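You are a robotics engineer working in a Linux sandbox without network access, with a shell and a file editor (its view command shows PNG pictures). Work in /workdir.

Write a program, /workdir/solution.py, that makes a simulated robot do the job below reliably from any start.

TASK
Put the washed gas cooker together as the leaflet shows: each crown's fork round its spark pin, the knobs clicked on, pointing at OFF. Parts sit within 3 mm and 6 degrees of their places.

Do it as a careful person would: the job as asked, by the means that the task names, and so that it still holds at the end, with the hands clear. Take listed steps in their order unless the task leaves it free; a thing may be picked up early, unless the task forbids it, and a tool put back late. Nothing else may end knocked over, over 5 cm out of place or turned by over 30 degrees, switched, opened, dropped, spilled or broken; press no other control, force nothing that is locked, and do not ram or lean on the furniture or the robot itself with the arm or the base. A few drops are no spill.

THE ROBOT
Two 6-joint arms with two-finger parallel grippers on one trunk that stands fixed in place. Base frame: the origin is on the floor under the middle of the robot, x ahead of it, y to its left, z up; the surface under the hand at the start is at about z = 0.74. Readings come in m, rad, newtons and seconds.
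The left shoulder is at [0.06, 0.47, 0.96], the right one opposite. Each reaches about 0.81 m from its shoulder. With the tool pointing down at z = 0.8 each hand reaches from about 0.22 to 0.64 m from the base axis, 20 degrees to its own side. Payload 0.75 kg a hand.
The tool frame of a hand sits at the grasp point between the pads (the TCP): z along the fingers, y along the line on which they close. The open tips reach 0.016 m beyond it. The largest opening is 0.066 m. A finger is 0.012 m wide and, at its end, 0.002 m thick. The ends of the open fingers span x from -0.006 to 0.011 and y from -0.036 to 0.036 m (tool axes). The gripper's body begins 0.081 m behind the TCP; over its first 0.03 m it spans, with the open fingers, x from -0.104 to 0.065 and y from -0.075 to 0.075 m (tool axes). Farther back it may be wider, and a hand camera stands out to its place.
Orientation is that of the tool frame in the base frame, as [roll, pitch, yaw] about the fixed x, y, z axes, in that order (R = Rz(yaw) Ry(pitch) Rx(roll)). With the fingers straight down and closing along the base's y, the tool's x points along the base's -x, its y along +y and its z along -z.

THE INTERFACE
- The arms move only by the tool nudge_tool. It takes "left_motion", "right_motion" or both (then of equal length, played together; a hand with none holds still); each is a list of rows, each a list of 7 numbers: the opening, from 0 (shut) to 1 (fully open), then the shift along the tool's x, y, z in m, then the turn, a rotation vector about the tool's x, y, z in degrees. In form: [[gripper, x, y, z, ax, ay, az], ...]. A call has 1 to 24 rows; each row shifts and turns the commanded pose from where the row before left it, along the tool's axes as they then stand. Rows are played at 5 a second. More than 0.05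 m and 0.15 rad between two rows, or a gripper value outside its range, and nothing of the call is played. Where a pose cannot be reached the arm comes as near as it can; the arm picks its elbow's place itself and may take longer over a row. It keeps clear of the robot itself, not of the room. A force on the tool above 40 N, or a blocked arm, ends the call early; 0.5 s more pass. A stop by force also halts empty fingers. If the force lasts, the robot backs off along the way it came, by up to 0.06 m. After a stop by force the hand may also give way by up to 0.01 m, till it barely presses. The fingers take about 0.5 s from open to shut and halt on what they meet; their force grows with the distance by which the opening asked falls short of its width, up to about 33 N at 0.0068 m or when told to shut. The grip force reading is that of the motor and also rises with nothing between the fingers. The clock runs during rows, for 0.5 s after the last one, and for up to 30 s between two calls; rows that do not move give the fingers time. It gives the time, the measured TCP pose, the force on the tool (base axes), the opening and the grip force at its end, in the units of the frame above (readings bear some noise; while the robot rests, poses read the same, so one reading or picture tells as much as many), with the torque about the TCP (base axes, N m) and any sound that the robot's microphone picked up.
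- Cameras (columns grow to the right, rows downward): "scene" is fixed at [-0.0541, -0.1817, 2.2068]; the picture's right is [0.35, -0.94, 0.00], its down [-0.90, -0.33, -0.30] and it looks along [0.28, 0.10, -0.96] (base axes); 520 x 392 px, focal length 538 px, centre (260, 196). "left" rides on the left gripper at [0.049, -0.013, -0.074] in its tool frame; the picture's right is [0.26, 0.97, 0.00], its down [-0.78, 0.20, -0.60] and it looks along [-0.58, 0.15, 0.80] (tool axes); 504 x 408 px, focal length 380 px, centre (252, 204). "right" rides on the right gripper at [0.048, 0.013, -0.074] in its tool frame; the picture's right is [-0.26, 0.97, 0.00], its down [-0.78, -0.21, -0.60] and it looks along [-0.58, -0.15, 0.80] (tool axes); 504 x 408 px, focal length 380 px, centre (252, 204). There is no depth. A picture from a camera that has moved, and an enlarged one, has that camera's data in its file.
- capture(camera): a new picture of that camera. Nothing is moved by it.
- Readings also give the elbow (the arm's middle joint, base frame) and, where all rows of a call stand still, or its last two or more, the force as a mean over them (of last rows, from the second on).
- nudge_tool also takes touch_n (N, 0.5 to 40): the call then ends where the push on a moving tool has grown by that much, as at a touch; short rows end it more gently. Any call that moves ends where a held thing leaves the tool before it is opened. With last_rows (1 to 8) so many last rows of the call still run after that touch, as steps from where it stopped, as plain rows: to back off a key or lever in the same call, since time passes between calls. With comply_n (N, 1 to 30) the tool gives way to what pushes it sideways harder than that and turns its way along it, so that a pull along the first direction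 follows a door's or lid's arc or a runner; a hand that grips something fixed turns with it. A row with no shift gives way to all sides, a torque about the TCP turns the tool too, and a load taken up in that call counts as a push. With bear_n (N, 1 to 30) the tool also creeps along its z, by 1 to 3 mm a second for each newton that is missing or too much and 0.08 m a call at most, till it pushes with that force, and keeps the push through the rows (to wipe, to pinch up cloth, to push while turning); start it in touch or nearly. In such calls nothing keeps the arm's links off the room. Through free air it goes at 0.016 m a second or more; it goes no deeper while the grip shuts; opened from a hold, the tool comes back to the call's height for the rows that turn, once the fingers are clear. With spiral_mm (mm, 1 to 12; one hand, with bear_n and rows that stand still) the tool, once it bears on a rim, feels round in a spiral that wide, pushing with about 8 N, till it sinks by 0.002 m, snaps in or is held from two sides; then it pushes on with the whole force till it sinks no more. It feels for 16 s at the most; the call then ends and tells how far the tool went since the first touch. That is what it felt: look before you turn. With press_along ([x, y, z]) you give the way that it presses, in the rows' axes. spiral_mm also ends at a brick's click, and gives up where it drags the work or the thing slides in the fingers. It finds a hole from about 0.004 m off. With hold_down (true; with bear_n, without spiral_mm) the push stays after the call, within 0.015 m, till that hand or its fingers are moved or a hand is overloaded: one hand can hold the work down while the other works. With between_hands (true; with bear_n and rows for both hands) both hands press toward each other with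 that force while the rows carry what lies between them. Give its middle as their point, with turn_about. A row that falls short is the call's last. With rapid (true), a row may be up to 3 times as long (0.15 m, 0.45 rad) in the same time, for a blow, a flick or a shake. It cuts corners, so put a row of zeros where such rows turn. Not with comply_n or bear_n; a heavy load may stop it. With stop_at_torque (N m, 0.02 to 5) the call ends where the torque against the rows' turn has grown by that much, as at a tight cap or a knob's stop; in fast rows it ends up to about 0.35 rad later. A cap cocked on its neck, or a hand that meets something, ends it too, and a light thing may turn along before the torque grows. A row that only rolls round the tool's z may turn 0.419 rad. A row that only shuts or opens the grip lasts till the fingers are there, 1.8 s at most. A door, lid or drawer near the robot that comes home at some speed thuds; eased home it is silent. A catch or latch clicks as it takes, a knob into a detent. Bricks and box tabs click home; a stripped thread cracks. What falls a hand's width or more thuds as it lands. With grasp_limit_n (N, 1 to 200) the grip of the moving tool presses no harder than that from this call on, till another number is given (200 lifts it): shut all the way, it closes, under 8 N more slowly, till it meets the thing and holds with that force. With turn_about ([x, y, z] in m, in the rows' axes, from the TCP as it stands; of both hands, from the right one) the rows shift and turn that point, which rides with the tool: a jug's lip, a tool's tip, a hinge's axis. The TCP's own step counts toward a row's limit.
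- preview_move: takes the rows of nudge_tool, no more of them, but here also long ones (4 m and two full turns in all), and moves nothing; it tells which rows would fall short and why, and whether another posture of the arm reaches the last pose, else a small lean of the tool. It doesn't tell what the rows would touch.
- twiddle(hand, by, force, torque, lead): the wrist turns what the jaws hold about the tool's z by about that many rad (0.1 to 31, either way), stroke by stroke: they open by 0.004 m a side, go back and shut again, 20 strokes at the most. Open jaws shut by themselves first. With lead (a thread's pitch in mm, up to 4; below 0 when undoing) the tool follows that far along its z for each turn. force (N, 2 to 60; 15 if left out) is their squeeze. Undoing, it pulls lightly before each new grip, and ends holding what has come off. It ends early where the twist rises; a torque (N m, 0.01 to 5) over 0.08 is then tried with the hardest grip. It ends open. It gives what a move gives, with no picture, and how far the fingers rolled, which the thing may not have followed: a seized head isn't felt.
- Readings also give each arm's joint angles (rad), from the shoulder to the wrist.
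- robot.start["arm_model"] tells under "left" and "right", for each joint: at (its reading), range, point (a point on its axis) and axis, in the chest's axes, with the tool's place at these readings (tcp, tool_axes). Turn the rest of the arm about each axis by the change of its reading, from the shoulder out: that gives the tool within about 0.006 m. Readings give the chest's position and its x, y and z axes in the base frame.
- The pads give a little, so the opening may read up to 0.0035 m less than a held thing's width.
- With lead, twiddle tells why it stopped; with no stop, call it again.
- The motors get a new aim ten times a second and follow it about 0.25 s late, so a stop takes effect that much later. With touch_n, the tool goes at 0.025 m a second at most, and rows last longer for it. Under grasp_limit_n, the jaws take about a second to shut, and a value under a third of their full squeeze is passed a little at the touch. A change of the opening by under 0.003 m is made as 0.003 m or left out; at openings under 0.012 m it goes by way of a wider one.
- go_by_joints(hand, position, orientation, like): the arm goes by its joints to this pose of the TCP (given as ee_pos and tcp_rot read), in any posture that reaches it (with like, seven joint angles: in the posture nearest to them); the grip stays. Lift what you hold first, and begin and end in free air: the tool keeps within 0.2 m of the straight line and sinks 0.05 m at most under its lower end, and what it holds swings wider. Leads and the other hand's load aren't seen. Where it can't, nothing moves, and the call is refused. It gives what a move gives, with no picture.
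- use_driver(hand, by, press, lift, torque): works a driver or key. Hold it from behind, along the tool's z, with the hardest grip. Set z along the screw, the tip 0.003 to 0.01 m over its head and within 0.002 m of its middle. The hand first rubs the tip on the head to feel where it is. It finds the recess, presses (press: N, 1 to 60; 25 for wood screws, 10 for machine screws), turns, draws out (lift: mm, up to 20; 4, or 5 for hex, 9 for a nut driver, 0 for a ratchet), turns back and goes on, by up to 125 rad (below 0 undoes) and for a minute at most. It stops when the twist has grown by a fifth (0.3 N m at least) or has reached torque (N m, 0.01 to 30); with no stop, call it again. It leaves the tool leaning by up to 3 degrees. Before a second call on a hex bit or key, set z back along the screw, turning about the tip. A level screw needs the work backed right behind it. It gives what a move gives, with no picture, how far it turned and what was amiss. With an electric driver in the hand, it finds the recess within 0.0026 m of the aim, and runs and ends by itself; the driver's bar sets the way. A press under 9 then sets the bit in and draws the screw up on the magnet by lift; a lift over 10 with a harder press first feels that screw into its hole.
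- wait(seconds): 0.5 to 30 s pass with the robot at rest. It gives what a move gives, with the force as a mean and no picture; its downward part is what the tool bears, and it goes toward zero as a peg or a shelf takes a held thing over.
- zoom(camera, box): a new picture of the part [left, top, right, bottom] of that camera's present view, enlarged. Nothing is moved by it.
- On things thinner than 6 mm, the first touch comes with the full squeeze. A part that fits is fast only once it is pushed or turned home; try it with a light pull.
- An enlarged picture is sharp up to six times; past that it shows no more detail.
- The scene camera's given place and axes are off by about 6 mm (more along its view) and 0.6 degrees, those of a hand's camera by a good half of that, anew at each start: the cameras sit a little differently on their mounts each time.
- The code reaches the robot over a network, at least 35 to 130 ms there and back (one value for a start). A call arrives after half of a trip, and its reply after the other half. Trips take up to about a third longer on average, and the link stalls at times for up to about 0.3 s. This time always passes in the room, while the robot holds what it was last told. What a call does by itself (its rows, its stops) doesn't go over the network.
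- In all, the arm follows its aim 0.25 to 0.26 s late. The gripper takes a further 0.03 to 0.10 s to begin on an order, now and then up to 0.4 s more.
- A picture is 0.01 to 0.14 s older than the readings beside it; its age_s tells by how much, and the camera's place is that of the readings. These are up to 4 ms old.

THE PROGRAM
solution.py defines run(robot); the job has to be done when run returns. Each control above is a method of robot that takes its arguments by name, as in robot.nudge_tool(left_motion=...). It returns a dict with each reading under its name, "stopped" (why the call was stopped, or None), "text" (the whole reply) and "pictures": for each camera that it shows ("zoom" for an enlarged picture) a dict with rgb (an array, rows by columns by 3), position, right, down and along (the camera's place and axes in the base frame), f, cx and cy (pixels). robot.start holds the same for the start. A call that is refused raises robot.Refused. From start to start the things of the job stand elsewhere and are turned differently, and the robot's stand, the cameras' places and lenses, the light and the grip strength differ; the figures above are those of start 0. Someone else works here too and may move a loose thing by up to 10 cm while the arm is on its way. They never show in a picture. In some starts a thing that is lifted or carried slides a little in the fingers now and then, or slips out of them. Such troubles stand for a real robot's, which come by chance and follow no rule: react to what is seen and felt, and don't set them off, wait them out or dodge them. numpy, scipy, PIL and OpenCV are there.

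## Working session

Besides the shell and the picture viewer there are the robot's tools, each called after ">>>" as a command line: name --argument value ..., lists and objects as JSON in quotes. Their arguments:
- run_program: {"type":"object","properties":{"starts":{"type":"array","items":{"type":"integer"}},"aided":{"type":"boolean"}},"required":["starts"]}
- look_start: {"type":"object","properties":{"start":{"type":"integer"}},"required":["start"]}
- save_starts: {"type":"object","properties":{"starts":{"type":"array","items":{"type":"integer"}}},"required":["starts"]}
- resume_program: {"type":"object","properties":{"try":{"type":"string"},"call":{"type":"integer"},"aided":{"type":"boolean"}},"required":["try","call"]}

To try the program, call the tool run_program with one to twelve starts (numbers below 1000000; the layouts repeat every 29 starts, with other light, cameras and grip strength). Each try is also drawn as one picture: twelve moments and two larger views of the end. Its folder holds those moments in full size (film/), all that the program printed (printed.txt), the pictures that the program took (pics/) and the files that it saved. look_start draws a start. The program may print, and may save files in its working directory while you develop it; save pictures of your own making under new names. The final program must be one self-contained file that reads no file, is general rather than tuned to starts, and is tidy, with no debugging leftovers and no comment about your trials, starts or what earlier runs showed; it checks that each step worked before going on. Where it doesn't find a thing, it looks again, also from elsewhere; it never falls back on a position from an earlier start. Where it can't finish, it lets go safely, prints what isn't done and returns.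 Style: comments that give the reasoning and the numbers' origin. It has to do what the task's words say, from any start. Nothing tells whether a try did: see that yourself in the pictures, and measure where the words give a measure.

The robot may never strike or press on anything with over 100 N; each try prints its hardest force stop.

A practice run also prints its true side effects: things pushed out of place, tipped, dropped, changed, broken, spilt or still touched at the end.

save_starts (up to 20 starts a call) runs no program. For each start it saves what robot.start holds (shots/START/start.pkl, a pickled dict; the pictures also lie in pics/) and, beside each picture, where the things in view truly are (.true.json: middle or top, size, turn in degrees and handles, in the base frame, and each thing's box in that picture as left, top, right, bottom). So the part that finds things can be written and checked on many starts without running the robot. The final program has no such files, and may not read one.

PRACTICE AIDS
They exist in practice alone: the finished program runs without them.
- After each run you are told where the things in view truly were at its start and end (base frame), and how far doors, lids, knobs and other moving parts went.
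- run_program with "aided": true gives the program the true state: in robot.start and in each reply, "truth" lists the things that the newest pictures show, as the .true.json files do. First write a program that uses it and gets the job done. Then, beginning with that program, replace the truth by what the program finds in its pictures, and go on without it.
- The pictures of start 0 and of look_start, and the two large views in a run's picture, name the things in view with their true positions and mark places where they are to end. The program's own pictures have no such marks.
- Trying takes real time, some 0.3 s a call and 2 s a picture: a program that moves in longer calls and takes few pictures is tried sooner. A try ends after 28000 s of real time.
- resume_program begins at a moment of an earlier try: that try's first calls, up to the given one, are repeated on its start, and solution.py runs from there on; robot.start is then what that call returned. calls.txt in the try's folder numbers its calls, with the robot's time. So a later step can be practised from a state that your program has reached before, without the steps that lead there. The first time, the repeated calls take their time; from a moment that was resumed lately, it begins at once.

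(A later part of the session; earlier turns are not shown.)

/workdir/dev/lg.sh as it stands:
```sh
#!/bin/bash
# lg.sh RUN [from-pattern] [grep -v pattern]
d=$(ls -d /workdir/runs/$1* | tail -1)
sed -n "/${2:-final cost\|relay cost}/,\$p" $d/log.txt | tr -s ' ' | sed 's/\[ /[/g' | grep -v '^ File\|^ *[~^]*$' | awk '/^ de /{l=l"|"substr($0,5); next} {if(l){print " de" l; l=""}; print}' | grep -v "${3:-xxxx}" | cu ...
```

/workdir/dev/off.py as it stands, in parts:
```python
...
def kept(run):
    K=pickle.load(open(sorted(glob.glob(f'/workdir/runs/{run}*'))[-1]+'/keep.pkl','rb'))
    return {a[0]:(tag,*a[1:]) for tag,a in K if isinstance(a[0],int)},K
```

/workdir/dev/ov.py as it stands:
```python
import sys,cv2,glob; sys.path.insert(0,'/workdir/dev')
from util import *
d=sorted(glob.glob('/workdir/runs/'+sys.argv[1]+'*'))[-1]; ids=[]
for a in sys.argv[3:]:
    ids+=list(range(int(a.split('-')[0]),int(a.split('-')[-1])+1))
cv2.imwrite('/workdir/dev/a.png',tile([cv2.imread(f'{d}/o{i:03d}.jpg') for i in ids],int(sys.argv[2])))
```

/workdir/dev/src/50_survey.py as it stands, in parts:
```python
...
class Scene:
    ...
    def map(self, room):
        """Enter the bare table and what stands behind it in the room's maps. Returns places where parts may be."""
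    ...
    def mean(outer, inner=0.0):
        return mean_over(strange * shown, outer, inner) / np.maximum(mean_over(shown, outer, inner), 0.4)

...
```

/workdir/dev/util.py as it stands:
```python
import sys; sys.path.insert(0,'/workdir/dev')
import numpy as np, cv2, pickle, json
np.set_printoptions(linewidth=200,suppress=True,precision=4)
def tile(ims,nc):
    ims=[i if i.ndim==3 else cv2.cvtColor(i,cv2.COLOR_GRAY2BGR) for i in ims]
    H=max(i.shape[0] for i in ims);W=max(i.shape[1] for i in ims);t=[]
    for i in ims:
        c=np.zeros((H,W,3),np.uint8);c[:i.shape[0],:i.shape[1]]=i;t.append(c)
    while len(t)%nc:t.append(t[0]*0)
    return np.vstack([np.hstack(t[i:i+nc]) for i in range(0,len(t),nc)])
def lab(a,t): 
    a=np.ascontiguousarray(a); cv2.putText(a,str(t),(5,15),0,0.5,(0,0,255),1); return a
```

>>> run_program --starts '[3,7,11,15]' --aided true

```text
start 3: the program ran to its end; ended at 952 s after 832 calls; force stops 0; side effects: none; picture: runs/021_start3/film.png
truly, at the start (base frame, m): table-top gas cooker middle [0.392, 0.108, 0.781], turned -90.0 degrees; large flame crown middle [0.591, 0.053, 0.75], turned -73.0 degrees; large flame cap middle [0.613, -0.086, 0.746], turned -177.0 degrees; round pot support middle [0.365, 0.467, 0.763], turned 176.0 degrees; small flame crown middle [0.582, 0.348, 0.75], turned 63.0 degrees; small flame cap middle [0.638, 0.17, 0.746], turned -71.0 degrees; round pot support middle [0.56, 0.509, 0.763], turned 132.0 degrees; medium flame crown middle [0.645, 0.249, 0.75], turned 115.0 degrees; medium flame cap middle [0.562, 0.163, 0.746], turned -105.0 degrees; round pot support middle [0.346, -0.352, 0.763], turned -12.0 degrees; gas knob middle [0.462, -0.224, 0.753], turned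 86.0 degrees; gas knob middle [0.385, -0.212, 0.753], turned -45.0 degrees; gas knob middle [0.59, -0.211, 0.753], turned -145.0 degrees
truly, at the end (base frame, m): table-top gas cooker middle [0.392, 0.108, 0.781], turned -90.0 degrees; large flame crown middle [0.404, 0.267, 0.827], turned -73.0 degrees; large flame cap middle [0.396, 0.26, 0.832], turned -81.0 degrees; round pot support middle [0.365, 0.467, 0.763], turned 176.0 degrees; small flame crown middle [0.409, 0.108, 0.815], turned -89.0 degrees; small flame cap middle [0.404, 0.109, 0.826], turned -91.0 degrees; round pot support middle [0.56, 0.509, 0.763], turned 132.0 degrees; medium flame crown middle [0.411, -0.057, 0.815], turned -89.0 degrees; medium flame cap middle [0.405, -0.057, 0.826], turned -135.0 degrees; round pot support middle [0.346, -0.352, 0.763], turned -12.0 degrees; gas knob middle [0.462, -0.224, 0.753], turned 86.0 degrees; gas knob middle [0.385, -0.212, 0.753], turned -45.0 degrees; gas knob middle [0.59, -0.211, 0.753], turned -145.0 degrees
large cap: it is not seen on its seat
large cap: it is not where it was
large cap: no grasp reaches it
large cap: no grasp reaches it
large cap: it is not where it was
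large cap: no grasp reaches it
large cap: no grasp reaches it
large cap: no grasp reaches it
large cap: it is not where it was
large cap: it is not where it was
large cap: it is not where it was
large cap: it is not where it was
large cap: it is not where it was
large cap: no grasp reaches it
large cap: no grasp reaches it
large cap: no grasp reaches it
large cap: no grasp reaches it
large cap: no grasp reaches it
large cap: no grasp reaches it
large cap: no grasp reaches it

start 7: the program ran to its end; ended at 1512 s after 1162 calls; force stops 4, the hardest at 40 N; side effects: none; picture: runs/021_start7/film.png
truly, at the start (base frame, m): table-top gas cooker middle [0.366, -0.015, 0.781], turned 94.0 degrees; large flame crown middle [0.617, -0.251, 0.75], turned -176.0 degrees; large flame cap middle [0.48, -0.559, 0.746], turned -10.0 degrees; round pot support middle [0.351, 0.335, 0.763], turned 13.0 degrees; small flame crown middle [0.568, 0.205, 0.75], turned -60.0 degrees; small flame cap middle [0.563, -0.106, 0.746], turned -62.0 degrees; round pot support middle [0.582, 0.38, 0.763], turned -39.0 degrees; medium flame crown middle [0.563, 0.091, 0.75], turned -153.0 degrees; medium flame cap middle [0.555, 0.008, 0.746], turned -99.0 degrees; round pot support middle [0.282, -0.475, 0.763], turned 138.0 degrees; gas knob middle [0.434, -0.347, 0.753], turned -11.0 degrees; gas knob middle [0.463, -0.42, 0.753], turned 100.0 degrees; gas knob middle [0.623, -0.398, 0.753], turned -61.0 degrees
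truly, at the end (base frame, m): table-top gas cooker middle [0.362, -0.015, 0.781], turned 94.0 degrees; large flame crown middle [0.355, -0.181, 0.815], turned 92.0 degrees; large flame cap middle [0.359, -0.181, 0.826], turned 45.0 degrees; round pot support middle [0.35, -0.017, 0.821], turned 5.0 degrees; small flame cap middle [0.351, -0.015, 0.826], turned -43.0 degrees; round pot support middle [0.34, 0.148, 0.821], turned -86.0 degrees; medium flame crown middle [0.333, 0.149, 0.815], turned 94.0 degrees; medium flame cap middle [0.339, 0.15, 0.826], turned 30.0 degrees; round pot support middle [0.361, -0.182, 0.821], turned -85.0 degrees; gas knob middle [0.442, 0.155, 0.813], turned 94.0 degrees; gas knob middle [0.477, -0.162, 0.817], turned 109.0 degrees; gas knob middle [0.623, -0.398, 0.753], turned -61.0 degrees
medium cap: the left arm stopped: stopped in row 1 (left hand): the force on the tool passed its limit at 40 N (the readings are from after the stop); the commanded pose is now the measured one
medium cap: the left arm stopped: stopped in row 1 (left hand): the force on the tool passed its limit at 40 N (the readings are from after the stop); the commanded pose is now the measured one
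medium cap: no grasp reaches it
knob: it is not where it was
knob: it is not where it was
knob: the fingers did not close on it
knob: the right arm stopped: stopped in row 4 (right hand): the held thing left the tool; the commanded pose is now the measured one

start 11: the program ran to its end; ended at 931 s after 727 calls; force stops 0; side effects: none; picture: runs/021_start11/film.png
truly, at the start (base frame, m): table-top gas cooker middle [0.378, -0.104, 0.781], turned -84.0 degrees; large flame crown middle [0.629, -0.249, 0.75], turned -97.0 degrees; large flame cap middle [0.623, -0.36, 0.746], turned -104.0 degrees; round pot support middle [0.32, 0.269, 0.763], turned -112.0 degrees; small flame crown middle [0.597, 0.099, 0.75], turned 115.0 degrees; small flame cap middle [0.567, -0.11, 0.746], turned 83.0 degrees; round pot support middle [0.583, 0.313, 0.763], turned -153.0 degrees; medium flame crown middle [0.623, 0.013, 0.75], turned 58.0 degrees; medium flame cap middle [0.64, -0.084, 0.746], turned 4.0 degrees; round pot support middle [0.349, -0.463, 0.763], turned 92.0 degrees; gas knob middle [0.484, -0.416, 0.753], turned -19.0 degrees; gas knob middle [0.549, -0.574, 0.753], turned -177.0 degrees; gas knob middle [0.543, -0.405, 0.753], turned -40.0 degrees
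truly, at the end (base frame, m): table-top gas cooker middle [0.378, -0.104, 0.781], turned -84.0 degrees; large flame crown middle [0.367, 0.066, 0.83], turned -93.0 degrees; large flame cap middle [0.356, 0.068, 0.832], turned -63.0 degrees; round pot support middle [0.32, 0.269, 0.763], turned -112.0 degrees; small flame crown middle [0.395, -0.103, 0.815], turned -82.0 degrees; small flame cap middle [0.389, -0.104, 0.826], turned 100.0 degrees; round pot support middle [0.583, 0.313, 0.763], turned -153.0 degrees; medium flame cap middle [0.409, -0.268, 0.826], turned 156.0 degrees; round pot support middle [0.349, -0.463, 0.763], turned 92.0 degrees; gas knob middle [0.484, -0.416, 0.753], turned -19.0 degrees; gas knob middle [0.549, -0.574, 0.753], turned -177.0 degrees; gas knob middle [0.543, -0.405, 0.753], turned -40.0 degrees
large cap: it is not seen on its seat
large cap: no grasp reaches it
large cap: no grasp reaches it
large cap: no grasp reaches it
large cap: no grasp reaches it
large cap: no grasp reaches it
large cap: no grasp reaches it
large cap: no grasp reaches it
large cap: no grasp reaches it
large cap: no grasp reaches it
large cap: no grasp reaches it
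large cap: no grasp reaches it
large cap: no grasp reaches it
large cap: no grasp reaches it
large cap: no grasp reaches it
large cap: no grasp reaches it
large cap: no grasp reaches it
large cap: no grasp reaches it
large cap: no grasp reaches it
large cap: no grasp reaches it
large cap: no grasp reaches it

start 15: the program ran to its end; ended at 1957 s after 1438 calls; force stops 0; side effects: none; picture: runs/021_start15/film.png
truly, at the start (base frame, m): table-top gas cooker middle [0.371, -0.048, 0.781], turned -91.0 degrees; large flame crown middle [0.568, -0.189, 0.75], turned 101.0 degrees; large flame cap middle [0.584, -0.277, 0.746], turned -175.0 degrees; round pot support middle [0.372, 0.368, 0.763], turned 131.0 degrees; small flame crown middle [0.642, 0.178, 0.75], turned 145.0 degrees; small flame cap middle [0.562, -0.073, 0.746], turned 94.0 degrees; round pot support middle [0.579, 0.344, 0.763], turned 122.0 degrees; medium flame crown middle [0.648, 0.047, 0.75], turned 125.0 degrees; medium flame cap middle [0.55, 0.096, 0.746], turned 64.0 degrees; round pot support middle [0.322, -0.479, 0.763], turned 34.0 degrees; gas knob middle [0.323, -0.356, 0.753], turned -57.0 degrees; gas knob middle [0.451, -0.37, 0.753], turned -117.0 degrees; gas knob middle [0.597, -0.356, 0.753], turned 69.0 degrees
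truly, at the end (base frame, m): table-top gas cooker middle [0.371, -0.048, 0.781], turned -91.0 degrees; large flame crown middle [0.393, 0.116, 0.815], turned -90.0 degrees; large flame cap middle [0.388, 0.116, 0.826], turned -119.0 degrees; round pot support middle [0.387, 0.115, 0.821], turned 88.0 degrees; small flame crown middle [0.39, -0.049, 0.815], turned -91.0 degrees; small flame cap middle [0.385, -0.048, 0.826], turned 103.0 degrees; round pot support middle [0.384, -0.05, 0.821], turned 89.0 degrees; medium flame crown middle [0.385, -0.214, 0.815], turned -90.0 degrees; medium flame cap middle [0.379, -0.214, 0.826], turned 31.0 degrees; round pot support middle [0.38, -0.212, 0.821], turned 88.0 degrees; gas knob middle [0.279, -0.046, 0.813], turned -91.0 degrees; gas knob middle [0.451, -0.37, 0.753], turned -117.0 degrees; gas knob middle [0.597, -0.356, 0.753], turned 69.0 degrees
medium crown: it is not seen in the fingers
```

```bash
cd /workdir; dev/lg.sh 021_start3 "^large crown" " cooker " 330 | head -75
```

```text
large crown left final cost 3.2 lean 25 grip 0 t=177
 [33/c141] find large crown share 0.61 hits 246 [-2.9 2.7 -1.1 0. 0.1 0.9]
 de|[-0. 1.2 19.8] f4 e|[3.4 -1.7 16. ] f4 |[4.9 -2.8 15. ] f3 |[3.3 -0.4 7.9] f3 w|[2.6 -0.7 6.2] f4 |[1.1 0.6 1.9] f3 |[2.4 -0. 2.2] f4 |[1.7 0.7 -0.3] f4 w
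 at grasp [-0.8 1.7 0.6 0.1 1. -0.3] tip [1.7 0.7 -0.3]
 width 56.9 58.0
 [34/c153] held large crown share 0.53 hits 176 [0. 0.1 1.1 0.2 -0.1 0.4]
 [35/c155] held large crown share 0.58 hits 191 [-0. 0. -0. 0. -0. 0.2]
 de|[-1.1 0.4 13.6] f4 e|[-0.3 0.7 7.2] f1 e|[2.6 -0.5 7. ] f2 
 [37/c160] held large crown share 0.54 hits 178 [0. 0. -0. -0.1 -0.1 -0.2]
 hover [2.4 -0.6 15. 0.3 0.5 -0.2]
 de|[2.5 -0.6 6. ] f2 |[2.1 -0.6 3.6] f2 e|[2.1 -0.2 3.1] f4 e|[2.3 -0.3 3.2] f3 e|[2.5 -0.4 3.2] f4 e|[1.8 -0.5 2.8] f3 e|[-0.2 -0.1 1.4] f4 |[-0.6 0.6 -0.2] f6 e|[-1.2 1.5 -4.4] f5 we
 mouth -4.35 [-1.2 1.5 4.6 0.9 1.6 0.1]
 sink [-1.3 1. 1.8 0.9 1.5 -0.1] [3.8 0.2 5.7]
 end [-1.3 1. 1.8 0.9 1.5 -0.1]
 opened [-1.2 1. -2.3]
 [39/c173] check large crown share 0.60 hits 244 [0.2 -0.4 -1.4 -0.8 -1.8 -0.5]
 OFF SEAT [-1.1 0.5 1.1 -0.1 -0.1] -0.74
 [41/c175] align share 0.79 hits 443 [0.2 0.5 -1.5 -0. -0.3 -0. ]
 [42/c176] confirm small crown share 0.63 hits 271 [-0.4 1.6 0.2 0.1 -0. -7.5]
 [43/c177] confirm medium crown share 0.28 hits 120 [-1.3 -8.2 -0. -0. 0. 0.5]
 [44/c178] confirm large crown share 0.57 hits 247 [-0.1 1. 0.4 0.1 -0. -2. ]
small cap left final cost 1.4 lean 20 grip 0 t=257
 [45/c181] find small cap share 0.92 hits 74 [-2.5 1.6 -2.7 -0.3 -0.8 0. ]
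 de|[2.5 -0.9 23.7] f3 e|[1.9 -0.2 14.7] f4 e|[2.4 -0.1 10.9] f4 |[3.4 -0. 7.2] f3 w|[3.6 -0. 7.2] f3 w|[3.4 -2.3 6.9] f4 e|[0. 0.2 1. ] f2 |[-0.1 0.2 0.7] f2 
 at grasp [-0.4 0.1 -0.6 -0.3 0.9 -0.1] tip [-0.1 0.2 0.7]
 width 41.4 43.0
 [46/c193] held small cap share 0.96 hits 54 [-0.7 0.5 0.7 -0.2 0.1 -0. ]
 [47/c195] held small cap share 0.99 hits 55 [-0.3 0.1 0.2 0.1 0.3 0. ]
 de|[3.1 -1.8 16.6] f4 |[3.1 -0.4 10.9] f2 |[2.6 0.1 8.4] f4 
 [49/c200] held small cap share 0.96 hits 54 [0. -0. -0.1 0.1 -0.3 0. ]
 hover [2.3 0.8 14.5 -0.1 -0. 0.1]
 de|[2.4 0.1 8. ] f4 w|[2.2 -0.2 6.4] f2 w|[0.7 -0.3 5.5] f2 e|[0. 0.2 4.8] f-0 e|[0. 0.2 4.3] f2 e|[0.4 -0.3 3.6] f1 |[-0.4 -0.4 -1.3] f1 |[0.2 -1.3 -2.8] f2 e|[0.1 -1.4 -3. ] f3 we|[0.6 -0.8 -3.2] f3 e|[-0.5 0.2 -4.2] f2 
 mouth -4.19 [-0.5 0.1 2.3 0.5 1. -0.3]
 sink [-0.7 0.3 1.9 0.6 1.1 -0.2] [0.3 -0.3 2.8]
 end [-0.7 0.3 1.9 0.6 1.1 -0.2]
 opened [-0.3 -0.4 -1. ]
 [51/c215] check small cap share 0.96 hits 77 [1.4 -0.8 -2.7 -0.4 -2. 0.2]
 OFF SEAT [0.2 -0.6 -0.3 -0. -0.8] 0.0
medium cap left final cost 0.9 lean 15 grip 0 t=295
 [53/c217] find medium cap share 0.83 hits 67 [-1.8 1.3 -3.1 -0.1 -0.8 0. ]
 de|[-0. 0.4 20.4] f4 e|[4.7 -1.6 16. ] f3 |[5.9 -2.9 14.6] f5 |[5. -2. 10.8] f4 |[2.2 -0.3 4.1] f4 |[2.5 -0.5 2.5] f5 |[1.5 -0. 0.3] f5 
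 at grasp [-1.6 0.5 0.1 -0.2 0.9 -0. ] tip [1.5 -0. 0.3]
 width 49.5 51.0
 [54/c228] held medium cap share 0.92 hits 56 [-1.1 0.6 1.3 -0.3 -0.2 -0. ]
 [55/c230] held medium cap share 0.88 hits 54 [0. 0. -0. 0.1 -0.1 -0. ]
 de|[0.4 -0.3 21.3] f0 e|[2.5 -3.4 26.6] f-3 |[3.1 -4.3 25.5] f1 |[2.7 -2.9 24.2] f-1 |[3.1 -2.8 22.4] f2 |[3.2 -3.1 19.3] f2 |[2.3 -1.3 13.9] f-3 |[2.3 -1.5 10.5] f2 |[2.1 -1.4 10. ] f-0 |[2. -1. 8.8] f2 
 [57/c242] held medium cap share 0.86 hits 53 [0. -0. -0.1 -0.1 -0.2 0. ]
 hover [0.9 1.7 16. -0.1 0.5 0.3]
 de|[1.6 1.1 9.5] f2 we|[1.6 0.5 9.2] f-1 we|[1.2 0.7 5.6] f1 we|[0.8 -1.9 5.2] f-1 e|[0.1 -1.2 4.1] f-1 |[-0.4 -0.5 0.4] f-1 |[0.3 -1.4 -0.7] f10 e|[-0.3 -0.9 -1. ] f3 w|[-0.5 -0.5 -1.2] f8 |[-0.4 -0.4 -0.9] f5 |[-0.4 -0.3 -1.1] f6 |[-0.4 -0.3 -1.1] f9 |[-0.2 -0.5 -1.3] f18 
 mouth -1.27 [0.1 -0.5 5.2 0.2 0.7 -0.2]
 STOP 255 stopped in row 12 (left hand): it sank and bears again, or is held from two sides; the commanded pose is now the measured one 332.8
 spiral [2.1 -3.8 0.7] [-0.6 1. -0.1 0.5 1.2 -0.1]
 end [-0.6 1. -0.1 0.5 1.2 -0.1]
 opened [-1. 1.5 -4.6]
 [59/c259] check medium cap share 0.90 hits 72 [0.9 -0.6 -0.4 -0.7 -2. 0.1]
 OFF SEAT [0.4 -0.2 -0.5 0. -0.7] 0.0
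large cap right relay cost 4.6 lean 28 grip 0 t=216
 [61/c263] find large cap share 0.88 hits 71 [-1.8 1. -2.3 0.2 -0.5 0. ]
 de|[-0.2 -0.6 18.6] f3 e|[3.6 4. 15.9] f4 |[3.4 4.2 14. ] f5 |[2. 3.3 9.3] f3 |[1.9 3.8 7.7] f4 w|[2.6 4.5 7.5] f4 we|[1.2 2.5 3.9] f3 |[-0.9 0.7 0.4] f7 
 at grasp [-0.2 1.1 -0.4 0.1 1.2 -0. ] tip [-0.9 0.7 0.4]
 width 57.8 59.0
 [62/c275] held large cap share 0.95 hits 58 [-1.2 -0.9 0.8 -0. 0.1 0. ]
 de|[0.3 0.4 20.5] f4 e|[-0.7 -1.6 10.9] f1 e|[1.1 1.9 8.2] f0 |[1.1 1.3 4.8] f2 |[0.2 0.3 1.1] f1 |[0.2 1. 0.5] f5 |[0.3 1.6 0.4] f7 |[0.6 1.8 0.4] f9 
 opened [-0.7 0.6 -0.3]
 [63/c288] find large cap share 0.85 hits 65 [-0.2 0.9 -1.2 0.5 -1.6 0. ]
large cap left final cost 0.0 lean 0 grip 0 t=344
 [64/c291] find large cap share 0.98 hits 78 [2.1 0.7 -0.4 -0.2 -0. 0. ]
 de|[1.8 -1.9 23.5] f4 e|[1.3 -0.9 15.8] f2 e|[2.3 -2.5 10.2] f2 |[2. -2.1 7.8] f1 |[0.7 -1.4 3.3] f0 |[1.1 -2.1 1.8] f3 e|[0.5 -0.6 -0.6] f3 
 at grasp [-1.1 0.3 0.7 0.3 1.4 -0.1] tip [0.5 -0.6 -0.6]
 width 57.4 59.0
 [65/c302] held large cap share 0.93 hits 55 [0.7 1. 1.2 0.5 -0.8 -0. ]
 [66/c304] held large cap share 0.94 hits 56 [0.1 -0.2 -0. -0.6 -0.4 -0. ]
 de|[1.1 0.8 14.1] f3 e|[-0.7 0.8 6.6] f0 e|[1.3 0.2 5.8] f1 
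 [68/c309] held large cap share 0.88 hits 52 [-0. 0.1 -0.4 -1.3 0.7 0. ]
 hover [-0.1 -1.9 11.1 -1.2 0. -0.7]
```

```bash
cd /workdir; dev/lg.sh 021_start3 " .68/c309" " cooker " 330 | head -14; cat > dev/tr.py <<'E'
from off import *
import sys
N,K=kept(sys.argv[1]); a,b=map(int,sys.argv[2].split('-')); last=None
for n in range(a,b+1):
    if n not in N or not N[n][-1]: continue
    s=[(x['name'].replace('flame ','').replace('round pot ',''),*np.round(np.array(x['centre'])*1e3).astype(int).tolist(),int(x['yaw']),x['tilt']) for x in N[n][-1] if any(w in x['name'] for w in sys.argv[3:])]
    d=[e for e in s if not last or e not in last]; last=s
    if d: print(n,N[n][0],N[n][1],str(d).replace("'",'').replace(',',''))
E
python dev/tr.py 021_start3 39-72 large; dev/lg.sh 021_start11 "^large cap.*final" " cooker " 330 | head -18;  python dev/tr.py 021_start11 39-72 large
```

```text
309/,$p
309/,$p
309/,$p
309/,$p
309/,$p
309/,$p
309/,$p
309/,$p
309/,$p
309/,$p
309/,$p
309/,$p
309/,$p
309/,$p
39 check large crown [(large crown 408 273 815 -91 0) (large cap 613 -86 746 -177 0)]
62 held large cap [(large cap 612 -83 773 -177 0)]
63 find large cap [(large cap 306 5 804 -127 0)]
65 held large cap [(large cap 307 5 837 -127 0)]
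66 held large cap [(large cap 403 269 874 -92 3)]
68 held large cap [(large cap 404 274 836 -92 1)]
70 check large cap [(large crown 404 267 827 -73 41) (large cap 396 260 832 -81 41)]
large cap right final cost 0.7 lean 15 grip 0 t=442
 [68/c306] find large cap share 0.89 hits 71 [-1.5 1.3 -2. 0.1 -1.2 -0. ]
 de|[0.9 -0.2 21.5] f4 e|[4.2 0.3 15.4] f3 |[4.9 0.4 13.6] f3 |[2.1 0. 7.9] f2 |[2.4 -0.2 5.8] f4 |[0.4 -0.4 0.7] f3 |[0.4 -0.4 0.4] f2 
 at grasp [-0.8 -0.5 -0.3 0. 1.3 0.3] tip [0.4 -0.4 0.4]
 width 57.7 59.0
 [69/c317] held large cap share 0.90 hits 60 [-1.1 -0.4 0.5 -0.4 -0.6 -0. ]
 [70/c319] held large cap share 0.87 hits 58 [-0.1 -0. 0.2 -0.2 0.1 -0. ]
 de|[1.3 -0.1 13.4] f-2 e|[1.8 0.3 8.6] f-1 
 [72/c323] held large cap share 0.91 hits 60 [-0.1 0. 0. 0.1 0. -0. ]
 hover [1.5 -1.3 14.5 -0.3 0.8 0.4]
 de|[2. 0.2 8. ] f-1 w|[2.6 1.5 8.2] f2 we|[1.8 1.3 5.9] f3 we|[0.5 0.7 3.4] f4 |[-0.7 -1.1 -1.6] f-2 e|[-0.8 -0.5 -2.4] f0 e|[-0.3 0.6 -2.8] f1 |[-0.2 0.8 -3.6] f3 
 mouth -3.55 [0.5 0.7 2.9 -0.3 1.3 0.5]
 sink [0.9 0.6 0.7 -0.3 1.1 0.4] [3.3 4.2 3.9]
 end [0.9 0.6 0.7 -0.3 1.1 0.4]
 opened [-0.4 -0.5 -2.2]
 [74/c335] check large cap share 0.19 hits 15 [5. 8.5 -5.6 -3. -10.4 -0. ]
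TROUBLE large cap it is not seen on its seat
 opened [-0.3 -0.2 -1.5]
39 held large crown [(large crown 380 65 865 -83 0) (large cap 623 -360 746 -104 0)]
41 held large crown [(large crown 378 64 830 -84 1)]
43 check large crown [(large crown 377 62 815 -84 0)]
69 held large cap [(large cap 616 -339 779 -101 0)]
70 held large cap [(large cap 346 70 877 -49 1)]
72 held large cap [(large cap 374 61 840 -51 2)]
```

```bash
cd /workdir; dev/lg.sh 021_start3 "68.c309" " cooker " 330 | head -10; python dev/tr.py 021_start11 72-80 large; python dev/ov.py 021_start3 3 66 68 70; cp dev/a.png dev/b.png;  python dev/ov.py 021_start11 3 70 72 74; python -c "
import cv2,numpy as np;cv2.imwrite('dev/a.png',np.vstack([cv2.imread('dev/b.png'),cv2.imread('dev/a.png')]))"
```

```text
 [68/c309] held large cap share 0.88 hits 52 [-0. 0.1 -0.4 -1.3 0.7 0. ]
 hover [-0.1 -1.9 11.1 -1.2 0. -0.7]
 de|[2. -0.2 4.6] f1 w|[2.2 -1.6 5.1] f-0 e|[2. -2.1 5.1] f2 we|[2.6 -2.3 5. ] f3 we|[1.5 -1.7 4.9] f2 w|[2.1 -0.7 4.7] f2 |[1.5 -0.1 2.5] f3 |[0.2 0.5 -1.3] f5 |[0.2 0.4 -1.5] f9 |[0.2 0.4 -1.7] f13 
 mouth -1.69 [0.3 -0.1 4.8 -0.4 -0.2 -0.3]
 spiral [9.6 6.1 8.2] [-1. 1.7 2.2 -1.4 -1.3 -0.2]
 sink [-0.9 1.3 0.8 -1.4 -1.3 -0.2] [9.8 5.4 9.9]
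 end [-0.9 1.3 0.8 -1.4 -1.3 -0.2]
 opened [-4.2 -2.1 -4. ]
 [70/c324] check large cap share 0.29 hits 21 [-6.6 2.1 -0.9 -5.9 -10.1 -0.1]
TROUBLE large cap it is not seen on its seat
72 held large cap [(large crown 377 62 815 -84 0) (large cap 374 61 840 -51 2)]
74 check large cap [(large crown 367 66 830 -93 48) (large cap 356 68 832 -63 48)]
```

View /workdir/dev/a.png

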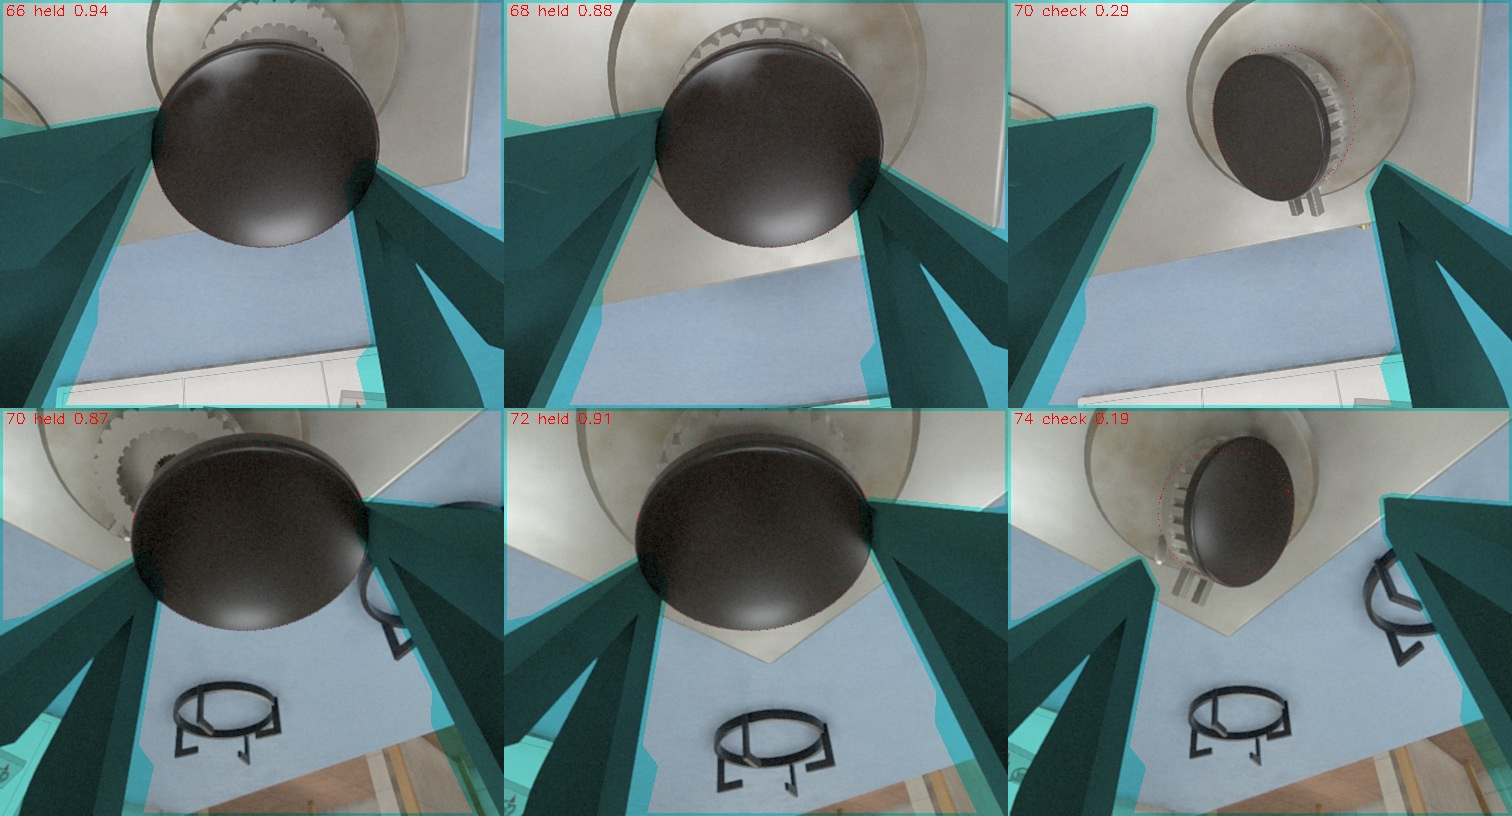

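```bash
cd /workdir/dev; cat > t29.py <<'E'
from off import *
np.set_printoptions(linewidth=200,suppress=True,precision=0)
N,K=kept(sys.argv[1]); n=0
for tag,a in K:
    if isinstance(a[0],int): n=a[0]
    if tag=='follow' and n in list(map(int,sys.argv[2:])):
        side,(r0,c0),C,r1,e=a
        print(n,side,len(C),'q',(r0*1e3),'c0-r0',(c0-r0)*1e3,'C1-r0',(C[0]-r0)*1e3,'Cn-r0',(C[-1]-r0)*1e3,'r1-r0',(r1-r0)*1e3,'err',e*1e3)
E
sed -i 's/^from off import \*/from off import *\nimport sys/' t29.py; python t29.py 021_start11 73 | tr -s ' '; python t29.py 021_start3 69 58 50 38| tr -s ' '
cat > t30.py <<'E'
from off import *
import sys
np.set_printoptions(linewidth=200,suppress=True,precision=1)
for run in sys.argv[1:]:
    N,K=kept(run)
    for s in ('left','right'):
        R=[a for tag,a in K if tag=='follow' and a[0]==s]
        rise=np.array([a[4] for a in R if len(a[2])==4])*1e3; trav=np.array([a[4] for a in R if len(a[2])>4])*1e3
        print(run,s,'rise z',np.percentile(rise[:,2],[0,50,100]),'xy',np.percentile(np.hypot(*rise[:,:2].T),[50,100]),'travel z',np.percentile(trav[:,2],[0,10,50,90,100]),'xy',np.percentile(np.hypot(*trav[:,:2].T),[50,100]))
        out=[]
        for j in range(6):
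            up,dn=[],[]
            for _,(r0,c0),C,r1,e in R:
                q=np.r_[r0[j],C[:,j]]; d=q[-1]-q; k=np.nonzero(abs(d)>0.06)[0]
                if len(k) and (np.sign(d[k[-1]])*d[k[-1]:]>=-0.002).all(): (up if d[k[-1]]>0 else dn).append((r1[j]-C[-1,j])*1e3)
            out.append(f'q{j} +:{np.mean(up):.0f}±{np.std(up):.0f} -:{np.mean(dn):.0f}±{np.std(dn):.0f}')
        print('   ',' | '.join(out))
E
python t30.py 021_start3 021_start7 021_start11 021_start15 2>/dev/null | tr -s ' '
```

```text
73 right 4 q [1025. 1008. 678. 42. 1281. 7.] c0-r0 [ -43. 60. -106. 3. 49. 5.] C1-r0 [ 0. -37. -5. -0. 8. 0.] Cn-r0 [ 0. -54. -72. -0. 92. 2.] r1-r0 [ 44. -78. 44. -4. 41. -7.] err [-28. 4. -1.]
73 right 7 q [1069. 931. 722. 38. 1322. 0.] c0-r0 [ -44. 23. -117. 3. 51. 9.] C1-r0 [ 0. -44. -64. -0. 74. 1.] Cn-r0 [-47. -89. 96. 4. -20. 4.] r1-r0 [ -1. -143. 166. -2. -48. -2.] err [-27. 7. 9.]
38 left 4 q [ 375. 235. 2194. 633. 443. -1123.] c0-r0 [ 3. 16. 2. 1. -10. -2.] C1-r0 [ -0. -43. -2. -10. 8. 11.] Cn-r0 [ -0. -120. -26. -94. 96. 109.] r1-r0 [ 0. -101. -20. -96. 100. 118.] err [-2. 0. 4.]
38 left 7 q [ 375. 133. 2174. 537. 543. -1005.] c0-r0 [ -0. -19. -6. 2. -4. -9.] C1-r0 [ 0. -100. -34. -59. 90. 73.] Cn-r0 [-64. -83. 65. 10. 33. -69.] r1-r0 [ -62. -100. 56. 16. 48. -69.] err [ 1. -3. 8.]
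50 left 4 q [ 806. 460. 1716. 42. 625. 68.] c0-r0 [-1. 13. 4. -1. -7. -2.] C1-r0 [ 0. -41. -2. 0. 8. -0.] Cn-r0 [ 0. -93. -31. 2. 88. -3.] r1-r0 [ 2. -63. -26. -3. 92. 6.] err [-1. 1. 1.]
50 left 7 q [ 808. 396. 1690. 39. 717. 74.] c0-r0 [ -2. -29. -5. 5. -4. -9.] C1-r0 [ 0. -67. -26. 1. 58. -2.] Cn-r0 [ -0. -96. 91. 4. 4. -8.] r1-r0 [ 1. -106. 73. 7. 20. -9.] err [ 2. -3. 10.]
58 left 4 q [ 981. 1042. 627. 57. 1234. 48.] c0-r0 [ 0. 2. -20. -1. 12. 1.] C1-r0 [ -0. -37. -5. 0. 7. -0.] Cn-r0 [ -0. -53. -75. 0. 92. -1.] r1-r0 [ 0. -33. -46. 1. 77. 0.] err [-1. 1. 0.]
58 left 7 q [ 982. 1009. 581. 58. 1311. 48.] c0-r0 [ -0. -20. -29. -1. 15. -1.] C1-r0 [ -0. 3. -92. 0. 88. -1.] Cn-r0 [ 2. -139. 191. -3. -56. 3.] r1-r0 [ 0. -160. 204. 0. -66. 2.] err [ 1. -0. 9.]
69 left 4 q [ 515. 360. 1883. 78. 897. 13.] c0-r0 [-21. 29. -16. -4. 22. -19.] C1-r0 [ -0. -41. -2. -0. 8. 0.] Cn-r0 [ -0. -100. -31. -1. 95. 1.] r1-r0 [ 35. -89. 4. 10. 65. 30.] err [-12. -11. 1.]
69 left 7 q [ 550. 271. 1887. 88. 962. 42.] c0-r0 [-35. -10. -35. -11. 29. -28.] C1-r0 [ -0. -79. -32. -1. 76. 2.] Cn-r0 [-41. -44. -34. -20. 85. -29.] r1-r0 [ -5. -78. 8. -3. 47. -1.] err [-13. -12. 2.]
021_start3 left rise z [-25.4 -0.8 6.2] xy [15.4 17.9] travel z [-3.3 0.7 4.4 8. 10.1] xy [15.8 21.5]
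 q0 +:48±28 -:39±29 | q1 +:-28±16 -:10±24 | q2 +:9±23 -:38±39 | q3 +:3±13 -:-6±8 | q4 +:-16±15 -:-7±16 | q5 +:32±39 -:40±28
021_start3 right rise z [-5.5 -1.2 5.8] xy [1.7 2.5] travel z [-0.3 3.2 5.5 9. 10.9] xy [2.3 5.7]
 q0 +:11±8 -:4±2 | q1 +:-6±8 -:29±16 | q2 +:-9±9 -:-2±13 | q3 +:-14±2 -:-1±4 | q4 +:-2±8 -:7±6 | q5 +:3±11 -:13±8
021_start7 left rise z [-5.8 0.8 5. ] xy [1. 3.6] travel z [ 3.1 5.8 8.9 11. 15. ] xy [2.9 6. ]
 q0 +:14±15 -:4±3 | q1 +:-14±7 -:22±17 | q2 +:-6±12 -:10±8 | q3 +:-2±12 -:-17±7 | q4 +:-3±9 -:9±9 | q5 +:0±11 -:7±14
021_start7 right rise z [-8.7 0.3 3.7] xy [1.1 4.4] travel z [-10.8 2.4 6.8 10.7 11.7] xy [ 2.4 11.9]
 q0 +:8±10 -:0±2 | q1 +:-10±5 -:29±13 | q2 +:-10±12 -:9±10 | q3 +:-2±14 -:-1±8 | q4 +:0±10 -:10±11 | q5 +:0±9 -:10±14
021_start11 left rise z [-16. -6.9 2.7] xy [4.1 6. ] travel z [-16. -14.2 -1.3 7. 12.1] xy [ 4.3 18.8]
 q0 +:16±13 -:-13±7 | q1 +:-37±21 -:-25±44 | q2 +:87±47 -:89±45 | q3 +:-8±17 -:-13±35 | q4 +:-92±35 -:-65±46 | q5 +:20±24 -:29±42
021_start11 right rise z [-4.7 0.1 5.2] xy [ 1.7 28.4] travel z [ 0.9 3.3 6.3 9.1 10.7] xy [ 2.6 28.3]
 q0 +:24±27 -:8±14 | q1 +:-14±8 -:16±22 | q2 +:6±28 -:34±37 | q3 +:1±2 -:-3±1 | q4 +:-5±14 -:4±11 | q5 +:-7±10 -:10±8
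021_start15 left rise z [-4.4 -0.6 6.8] xy [2.1 9.1] travel z [ 1.3 3.2 7.1 12. 13.6] xy [ 2.4 11.7]
 q0 +:-5±14 -:-2±4 | q1 +:-8±8 -:24±17 | q2 +:-11±17 -:10±4 | q3 +:-7±26 -:11±15 | q4 +:4±10 -:14±11 | q5 +:-9±11 -:5±20
021_start15 right rise z [-10. 1.7 3.1] xy [ 1.4 15.2] travel z [-4.5 1.3 7.9 10. 12.3] xy [ 3.1 16.8]
 q0 +:14±26 -:0±6 | q1 +:-12±10 -:26±13 | q2 +:-6±24 -:11±3 | q3 +:-11±2 -:6±10 | q4 +:1±18 -:9±16 | q5 +:2±23 -:3±7
```

```bash
cd /workdir; dev/lg.sh 021_start15 "^knob" " cooker \|^ de\|at grasp\|width\|opened" 200 | head -48; grep -h HEARD runs/021_*/log.txt | cut -c1-200 | awk '{$2="";print}' | sort | uniq -c
```

```text
knob right final cost 0.5 lean 5 grip 0 t=713
 [126/c545] find knob share 0.92 hits 149 [0.2 -0.3 2.4 -0.2 -0.2 -0.8]
 [127/c558] held knob share 0.91 hits 88 [-0.1 -0.2 -0.4 -0.4 0.4 -1.4]
 [128/c560] held knob share 0.91 hits 89 [0. 0. -0. 0. 0.1 -0.1]
 [130/c566] held knob share 0.94 hits 91 [-0.1 0. 0.4 -0.1 -0.1 0. ]
 hover [2.1 3.7 22.9 -0.1 0. -0.1]
 mouth -0.45 [0.9 0.1 12.5 -1.4 0.6 0. ]
 STOP 575 stopped in row 24 (right hand): it sank and bears again, or is held from two sides; the commanded pose is now the measured one 798.5
 spiral [1.4 3.6 4.7] [-0. -2.7 1.9 -1.8 0.7 -0.3]
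 STOP 576 stopped in row 9 (right hand): the force on the tool changed by as much as was asked; the commanded pose now lies on the row's line, as far along as the tool got 800.9
 press 12 [-2.8 -6.6 0.9] 
 STOP 577 stopped in row 12 (right hand): the force on the tool changed by as much as was asked; the commanded pose now lies on the row's line, as far along as the tool got 803.9
 press 20 [-1.5 -4.1 3.1] 
 STOP 578 stopped in row 17 (right hand): the force on the tool changed by as much as was asked; the commanded pose now lies on the row's line, as far along as the tool got 807.8
 HEARD 578 'snap'
 press 28 [-0.9 -6.3 -0.6] snap
 end [0.3 -2.8 0.5 -1.3 0.3 -0.1]
 [132/c582] check knob share 0.90 hits 146 [-0.4 1.2 -0.4 1. 0.3 -0. ]
 OFF SEAT [-0.1 -1.6 0.1 -0.3 0.6] -0.18
knob right final cost 0.1 lean 0 grip 0 t=813
 [134/c584] find knob share 0.88 hits 144 [0. -0.2 0.5 0.1 -0.4 -0. ]
 HEARD 592 'pop'
 [135/c593] held knob share 0.85 hits 82 [0.5 0.3 0.2 1. -2. -0.4]
 [136/c595] held knob share 0.86 hits 82 [-0. -0. 0.1 -0. -0.1 0.1]
 [138/c600] held knob share 0.83 hits 80 [-0.1 0. 0.7 -0.3 -0.1 -0. ]
 hover [0.8 3.2 19.2 -0.9 0.2 0.1]
 mouth 0.54 [-0.6 -0. 13.5 -1.6 0.8 0.1]
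 STOP 609 stopped in row 24 (right hand): it sank and bears again, or is held from two sides; the commanded pose is now the measured one 846.6
 spiral [2.2 5.3 4.8] [0.1 -2.7 2.9 -1.2 1.2 0. ]
 sink [0.1 -2.2 2.9 -1.2 1.3 -0.1] [2.8 5.2 5.3]
 sink [0.2 -2.1 2.9 -1.1 1.2 -0. ] [1.4 4.4 6.4]
 sink [0.2 -1.6 2.8 -1.1 1.2 -0. ] [-2. -5. 8.6]
 STOP 613 stopped in row 9 (right hand): the force on the tool changed by as much as was asked; the commanded pose now lies on the row's line, as far along as the tool got 851.5
 HEARD 613 'snap'
 press 12 [-3.4 -5.7 -3.1] snap
 STOP 614 stopped in row 13 (right hand): the force on the tool changed by as much as was asked; the commanded pose now lies on the row's line, as far along as the tool got 854.8
 press 20 [-4.5 -5.3 -2.2] snap
 STOP 615 stopped in row 16 (right hand): the force on the tool changed by as much as was asked; the commanded pose now lies on the row's line, as far along as the tool got 858.6
 press 28 [-3.2 -5.6 -1.8] snap
 end [-0.3 -2.4 1.1 -0.8 1. 0.2]
 [140/c619] check knob share 0.92 hits 148 [0.1 0.8 -1.4 2.1 -0.9 2.1]
 OFF SEAT [-0.2 -1.6 -0.3 1.3 0.1] 2.22
knob right final cost 0.1 lean 0 grip 0 t=864
 [142/c621] find knob share 0.94 hits 145 [0.1 0. 0.3 -1.5 0.1 -3.3]
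 HEARD 631 'pop'
 [143/c632] held knob share 0.83 hits 82 [0.7 0.3 0.6 1.1 -2.2 -0.4]
 [144/c634] held knob share 0.85 hits 83 [-0.1 0. 0.4 -0.2 -0.1 0. ]
 [146/c639] held knob share 0.80 hits 77 [-0.1 0. 0.7 -0.2 -0. 0. ]
     33 HEARD  'pop'
     35 HEARD  'snap'
```

```bash
cd /workdir; sed -n 317,324p runs/021_start3/calls.txt; grep -h -B1 "  spiral" runs/021_*/log.txt runs/020*/log.txt | grep -v "^--" | cut -c1-90 | awk '/STOP/{s=substr($0,index($0,"):"));next} /spiral/{c[s]++; s=""} END{for(k in c)print c[k],k}'
cat > solution.py <<'E'
import numpy as np
def run(robot):
    def show(tag,o):
        print(tag,o['stopped'],'|',[l for l in o['text'].split('\n') if not l.startswith(('left_','right_','chest'))], o['left_ee_pos'],o['left_tcp_rot'],o['left_contact_force'])
        return o
    Z=[0.0]*7
    o=show('start',robot.wait(seconds=0.5))
    o=show('spiral',robot.nudge_tool(left_motion=[Z]*24,bear_n=8,spiral_mm=4,press_along=[0,0,1]))
    o=show('still',robot.nudge_tool(left_motion=[Z]*2))
    try:
        o=show('joints',robot.go_by_joints(hand='left',position=o['left_ee_pos'],orientation=o['left_tcp_rot'],like=o['left_joint angles']))
    except robot.Refused as e: print('refused',e)
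    o=show('spiral',robot.nudge_tool(left_motion=[Z]*24,bear_n=8,spiral_mm=4,press_along=[0,0,1]))
    o=show('spiral',robot.nudge_tool(left_motion=[Z]*3,bear_n=8,spiral_mm=1,press_along=[0,0,1]))
    o=show('open',robot.nudge_tool(left_motion=[[1.0]+Z[1:]]*3))
    o=show('up',robot.nudge_tool(left_motion=[[1.0,0,0,-0.02,0,0,0]]*5))
    o=show('far',robot.nudge_tool(left_motion=[[1.0,-0.04,0,0,0,0,0]]*8))
    o=show('back',robot.nudge_tool(left_motion=[[1.0,0.04,0,0,0,0,0]]*8))
E
```

```text
317 407.9 s nudge_tool
318 408.6 s nudge_tool
319 425.4 s nudge_tool
320 426.1 s nudge_tool
321 427.5 s nudge_tool
322 428.8 s nudge_tool
323 430.9 s nudge_tool
324 430.9 s capture
7 
7 ): it sank and bears again, or is held from two si
12 ): it sank and bears again, or is held from two 
29 ): it sank and bears again, or is held from two s
```

>>> resume_program --try "021_start3" --call 318 --aided true

```text
start 3: the program ran to its end; ended at 469 s after 10 calls; force stops 0; side effects: none; picture: runs/022_start3/film.png
truly, at the start (base frame, m): table-top gas cooker middle [0.392, 0.108, 0.781], turned -90.0 degrees; large flame crown middle [0.591, 0.053, 0.75], turned -73.0 degrees; large flame cap middle [0.613, -0.086, 0.746], turned -177.0 degrees; round pot support middle [0.365, 0.467, 0.763], turned 176.0 degrees; small flame crown middle [0.582, 0.348, 0.75], turned 63.0 degrees; small flame cap middle [0.638, 0.17, 0.746], turned -71.0 degrees; round pot support middle [0.56, 0.509, 0.763], turned 132.0 degrees; medium flame crown middle [0.645, 0.249, 0.75], turned 115.0 degrees; medium flame cap middle [0.562, 0.163, 0.746], turned -105.0 degrees; round pot support middle [0.346, -0.352, 0.763], turned -12.0 degrees; gas knob middle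 [0.462, -0.224, 0.753], turned 86.0 degrees; gas knob middle [0.385, -0.212, 0.753], turned -45.0 degrees; gas knob middle [0.59, -0.211, 0.753], turned -145.0 degrees
truly, at the end (base frame, m): table-top gas cooker middle [0.392, 0.108, 0.781], turned -90.0 degrees; large flame crown middle [0.407, 0.273, 0.815], turned -87.0 degrees; large flame cap middle [0.401, 0.272, 0.826], turned -90.0 degrees; round pot support middle [0.365, 0.467, 0.763], turned 176.0 degrees; small flame crown middle [0.409, 0.108, 0.815], turned -89.0 degrees; small flame cap middle [0.404, 0.109, 0.826], turned -91.0 degrees; round pot support middle [0.56, 0.509, 0.763], turned 132.0 degrees; medium flame crown middle [0.411, -0.057, 0.815], turned -89.0 degrees; medium flame cap middle [0.405, -0.057, 0.826], turned -135.0 degrees; round pot support middle [0.346, -0.352, 0.763], turned -12.0 degrees; gas knob middle [0.462, -0.224, 0.753], turned 86.0 degrees; gas knob middle [0.385, -0.212, 0.753], turned -45.0 degrees; gas knob middle [0.59, -0.211, 0.753], turned -145.0 degrees
start None | ['time: 409.6'] [0.4062, 0.2675, 0.8418] [-3.066, 0.005, 2.686] [-4.5, 2.4, 14.0]
spiral None | ['time: 426.4', "left joints allow a turn about the tool's z of: [2.967, -2.967]", 'the left tool went since the first touch: [-0.0025, -0.0011, -0.0004]'] [0.403, 0.2663, 0.8415] [-3.079, 0.021, 2.693] [7.0, 4.3, 7.8]
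still None | ['time: 427.4', "left joints allow a turn about the tool's z of: [2.967, -2.967]"] [0.403, 0.2663, 0.8415] [-3.079, 0.019, 2.693] [7.5, 4.9, 8.0]
joints None | ['time: 428.1'] [0.4033, 0.2666, 0.8415] [-3.081, 0.021, 2.691] [0.8, -0.2, 6.9]
spiral None | ['time: 445.3', "left joints allow a turn about the tool's z of: [2.967, -2.967]", 'the left tool went since the first touch: [0.0012, -0.001, -0.0043]'] [0.404, 0.2654, 0.8368] [-3.115, 0.023, 2.693] [12.7, -2.0, 12.1]
spiral None | ['time: 462.0', "left joints allow a turn about the tool's z of: [2.967, -2.967]", 'the left tool went since the first touch: [0.0, 0.0001, -0.0002]'] [0.404, 0.2655, 0.8366] [-3.116, 0.017, 2.7] [6.0, 3.9, 6.8]
open None | ['time: 463.4', "left joints allow a turn about the tool's z of: [2.967, -2.967]"] [0.3995, 0.2637, 0.8348] [-3.112, 0.007, 2.71] [6.2, 1.4, 4.9]
up None | ['time: 464.9', "left joints allow a turn about the tool's z of: [2.967, -2.967]"] [0.3941, 0.2653, 0.9162] [-3.107, -0.04, 2.689] [0.1, -0.8, -7.6]
far None | ['time: 466.7', 'left hand out of reach, approached as far as the arm can: row 5 (row 5: the arm is stretched; short by 0.014 m and 0.0 rad)', "left joints allow a turn about the tool's z of: [2.967, -2.967]"] [0.5663, 0.1826, 0.9291] [-3.105, 0.0, 2.688] [-11.0, 4.4, -0.9]
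back None | ['time: 469.2', "left joints allow a turn about the tool's z of: [3.142, -2.967]"] [0.2767, 0.3248, 0.9275] [-3.108, -0.021, 2.689] [8.7, -4.3, -0.5]
```

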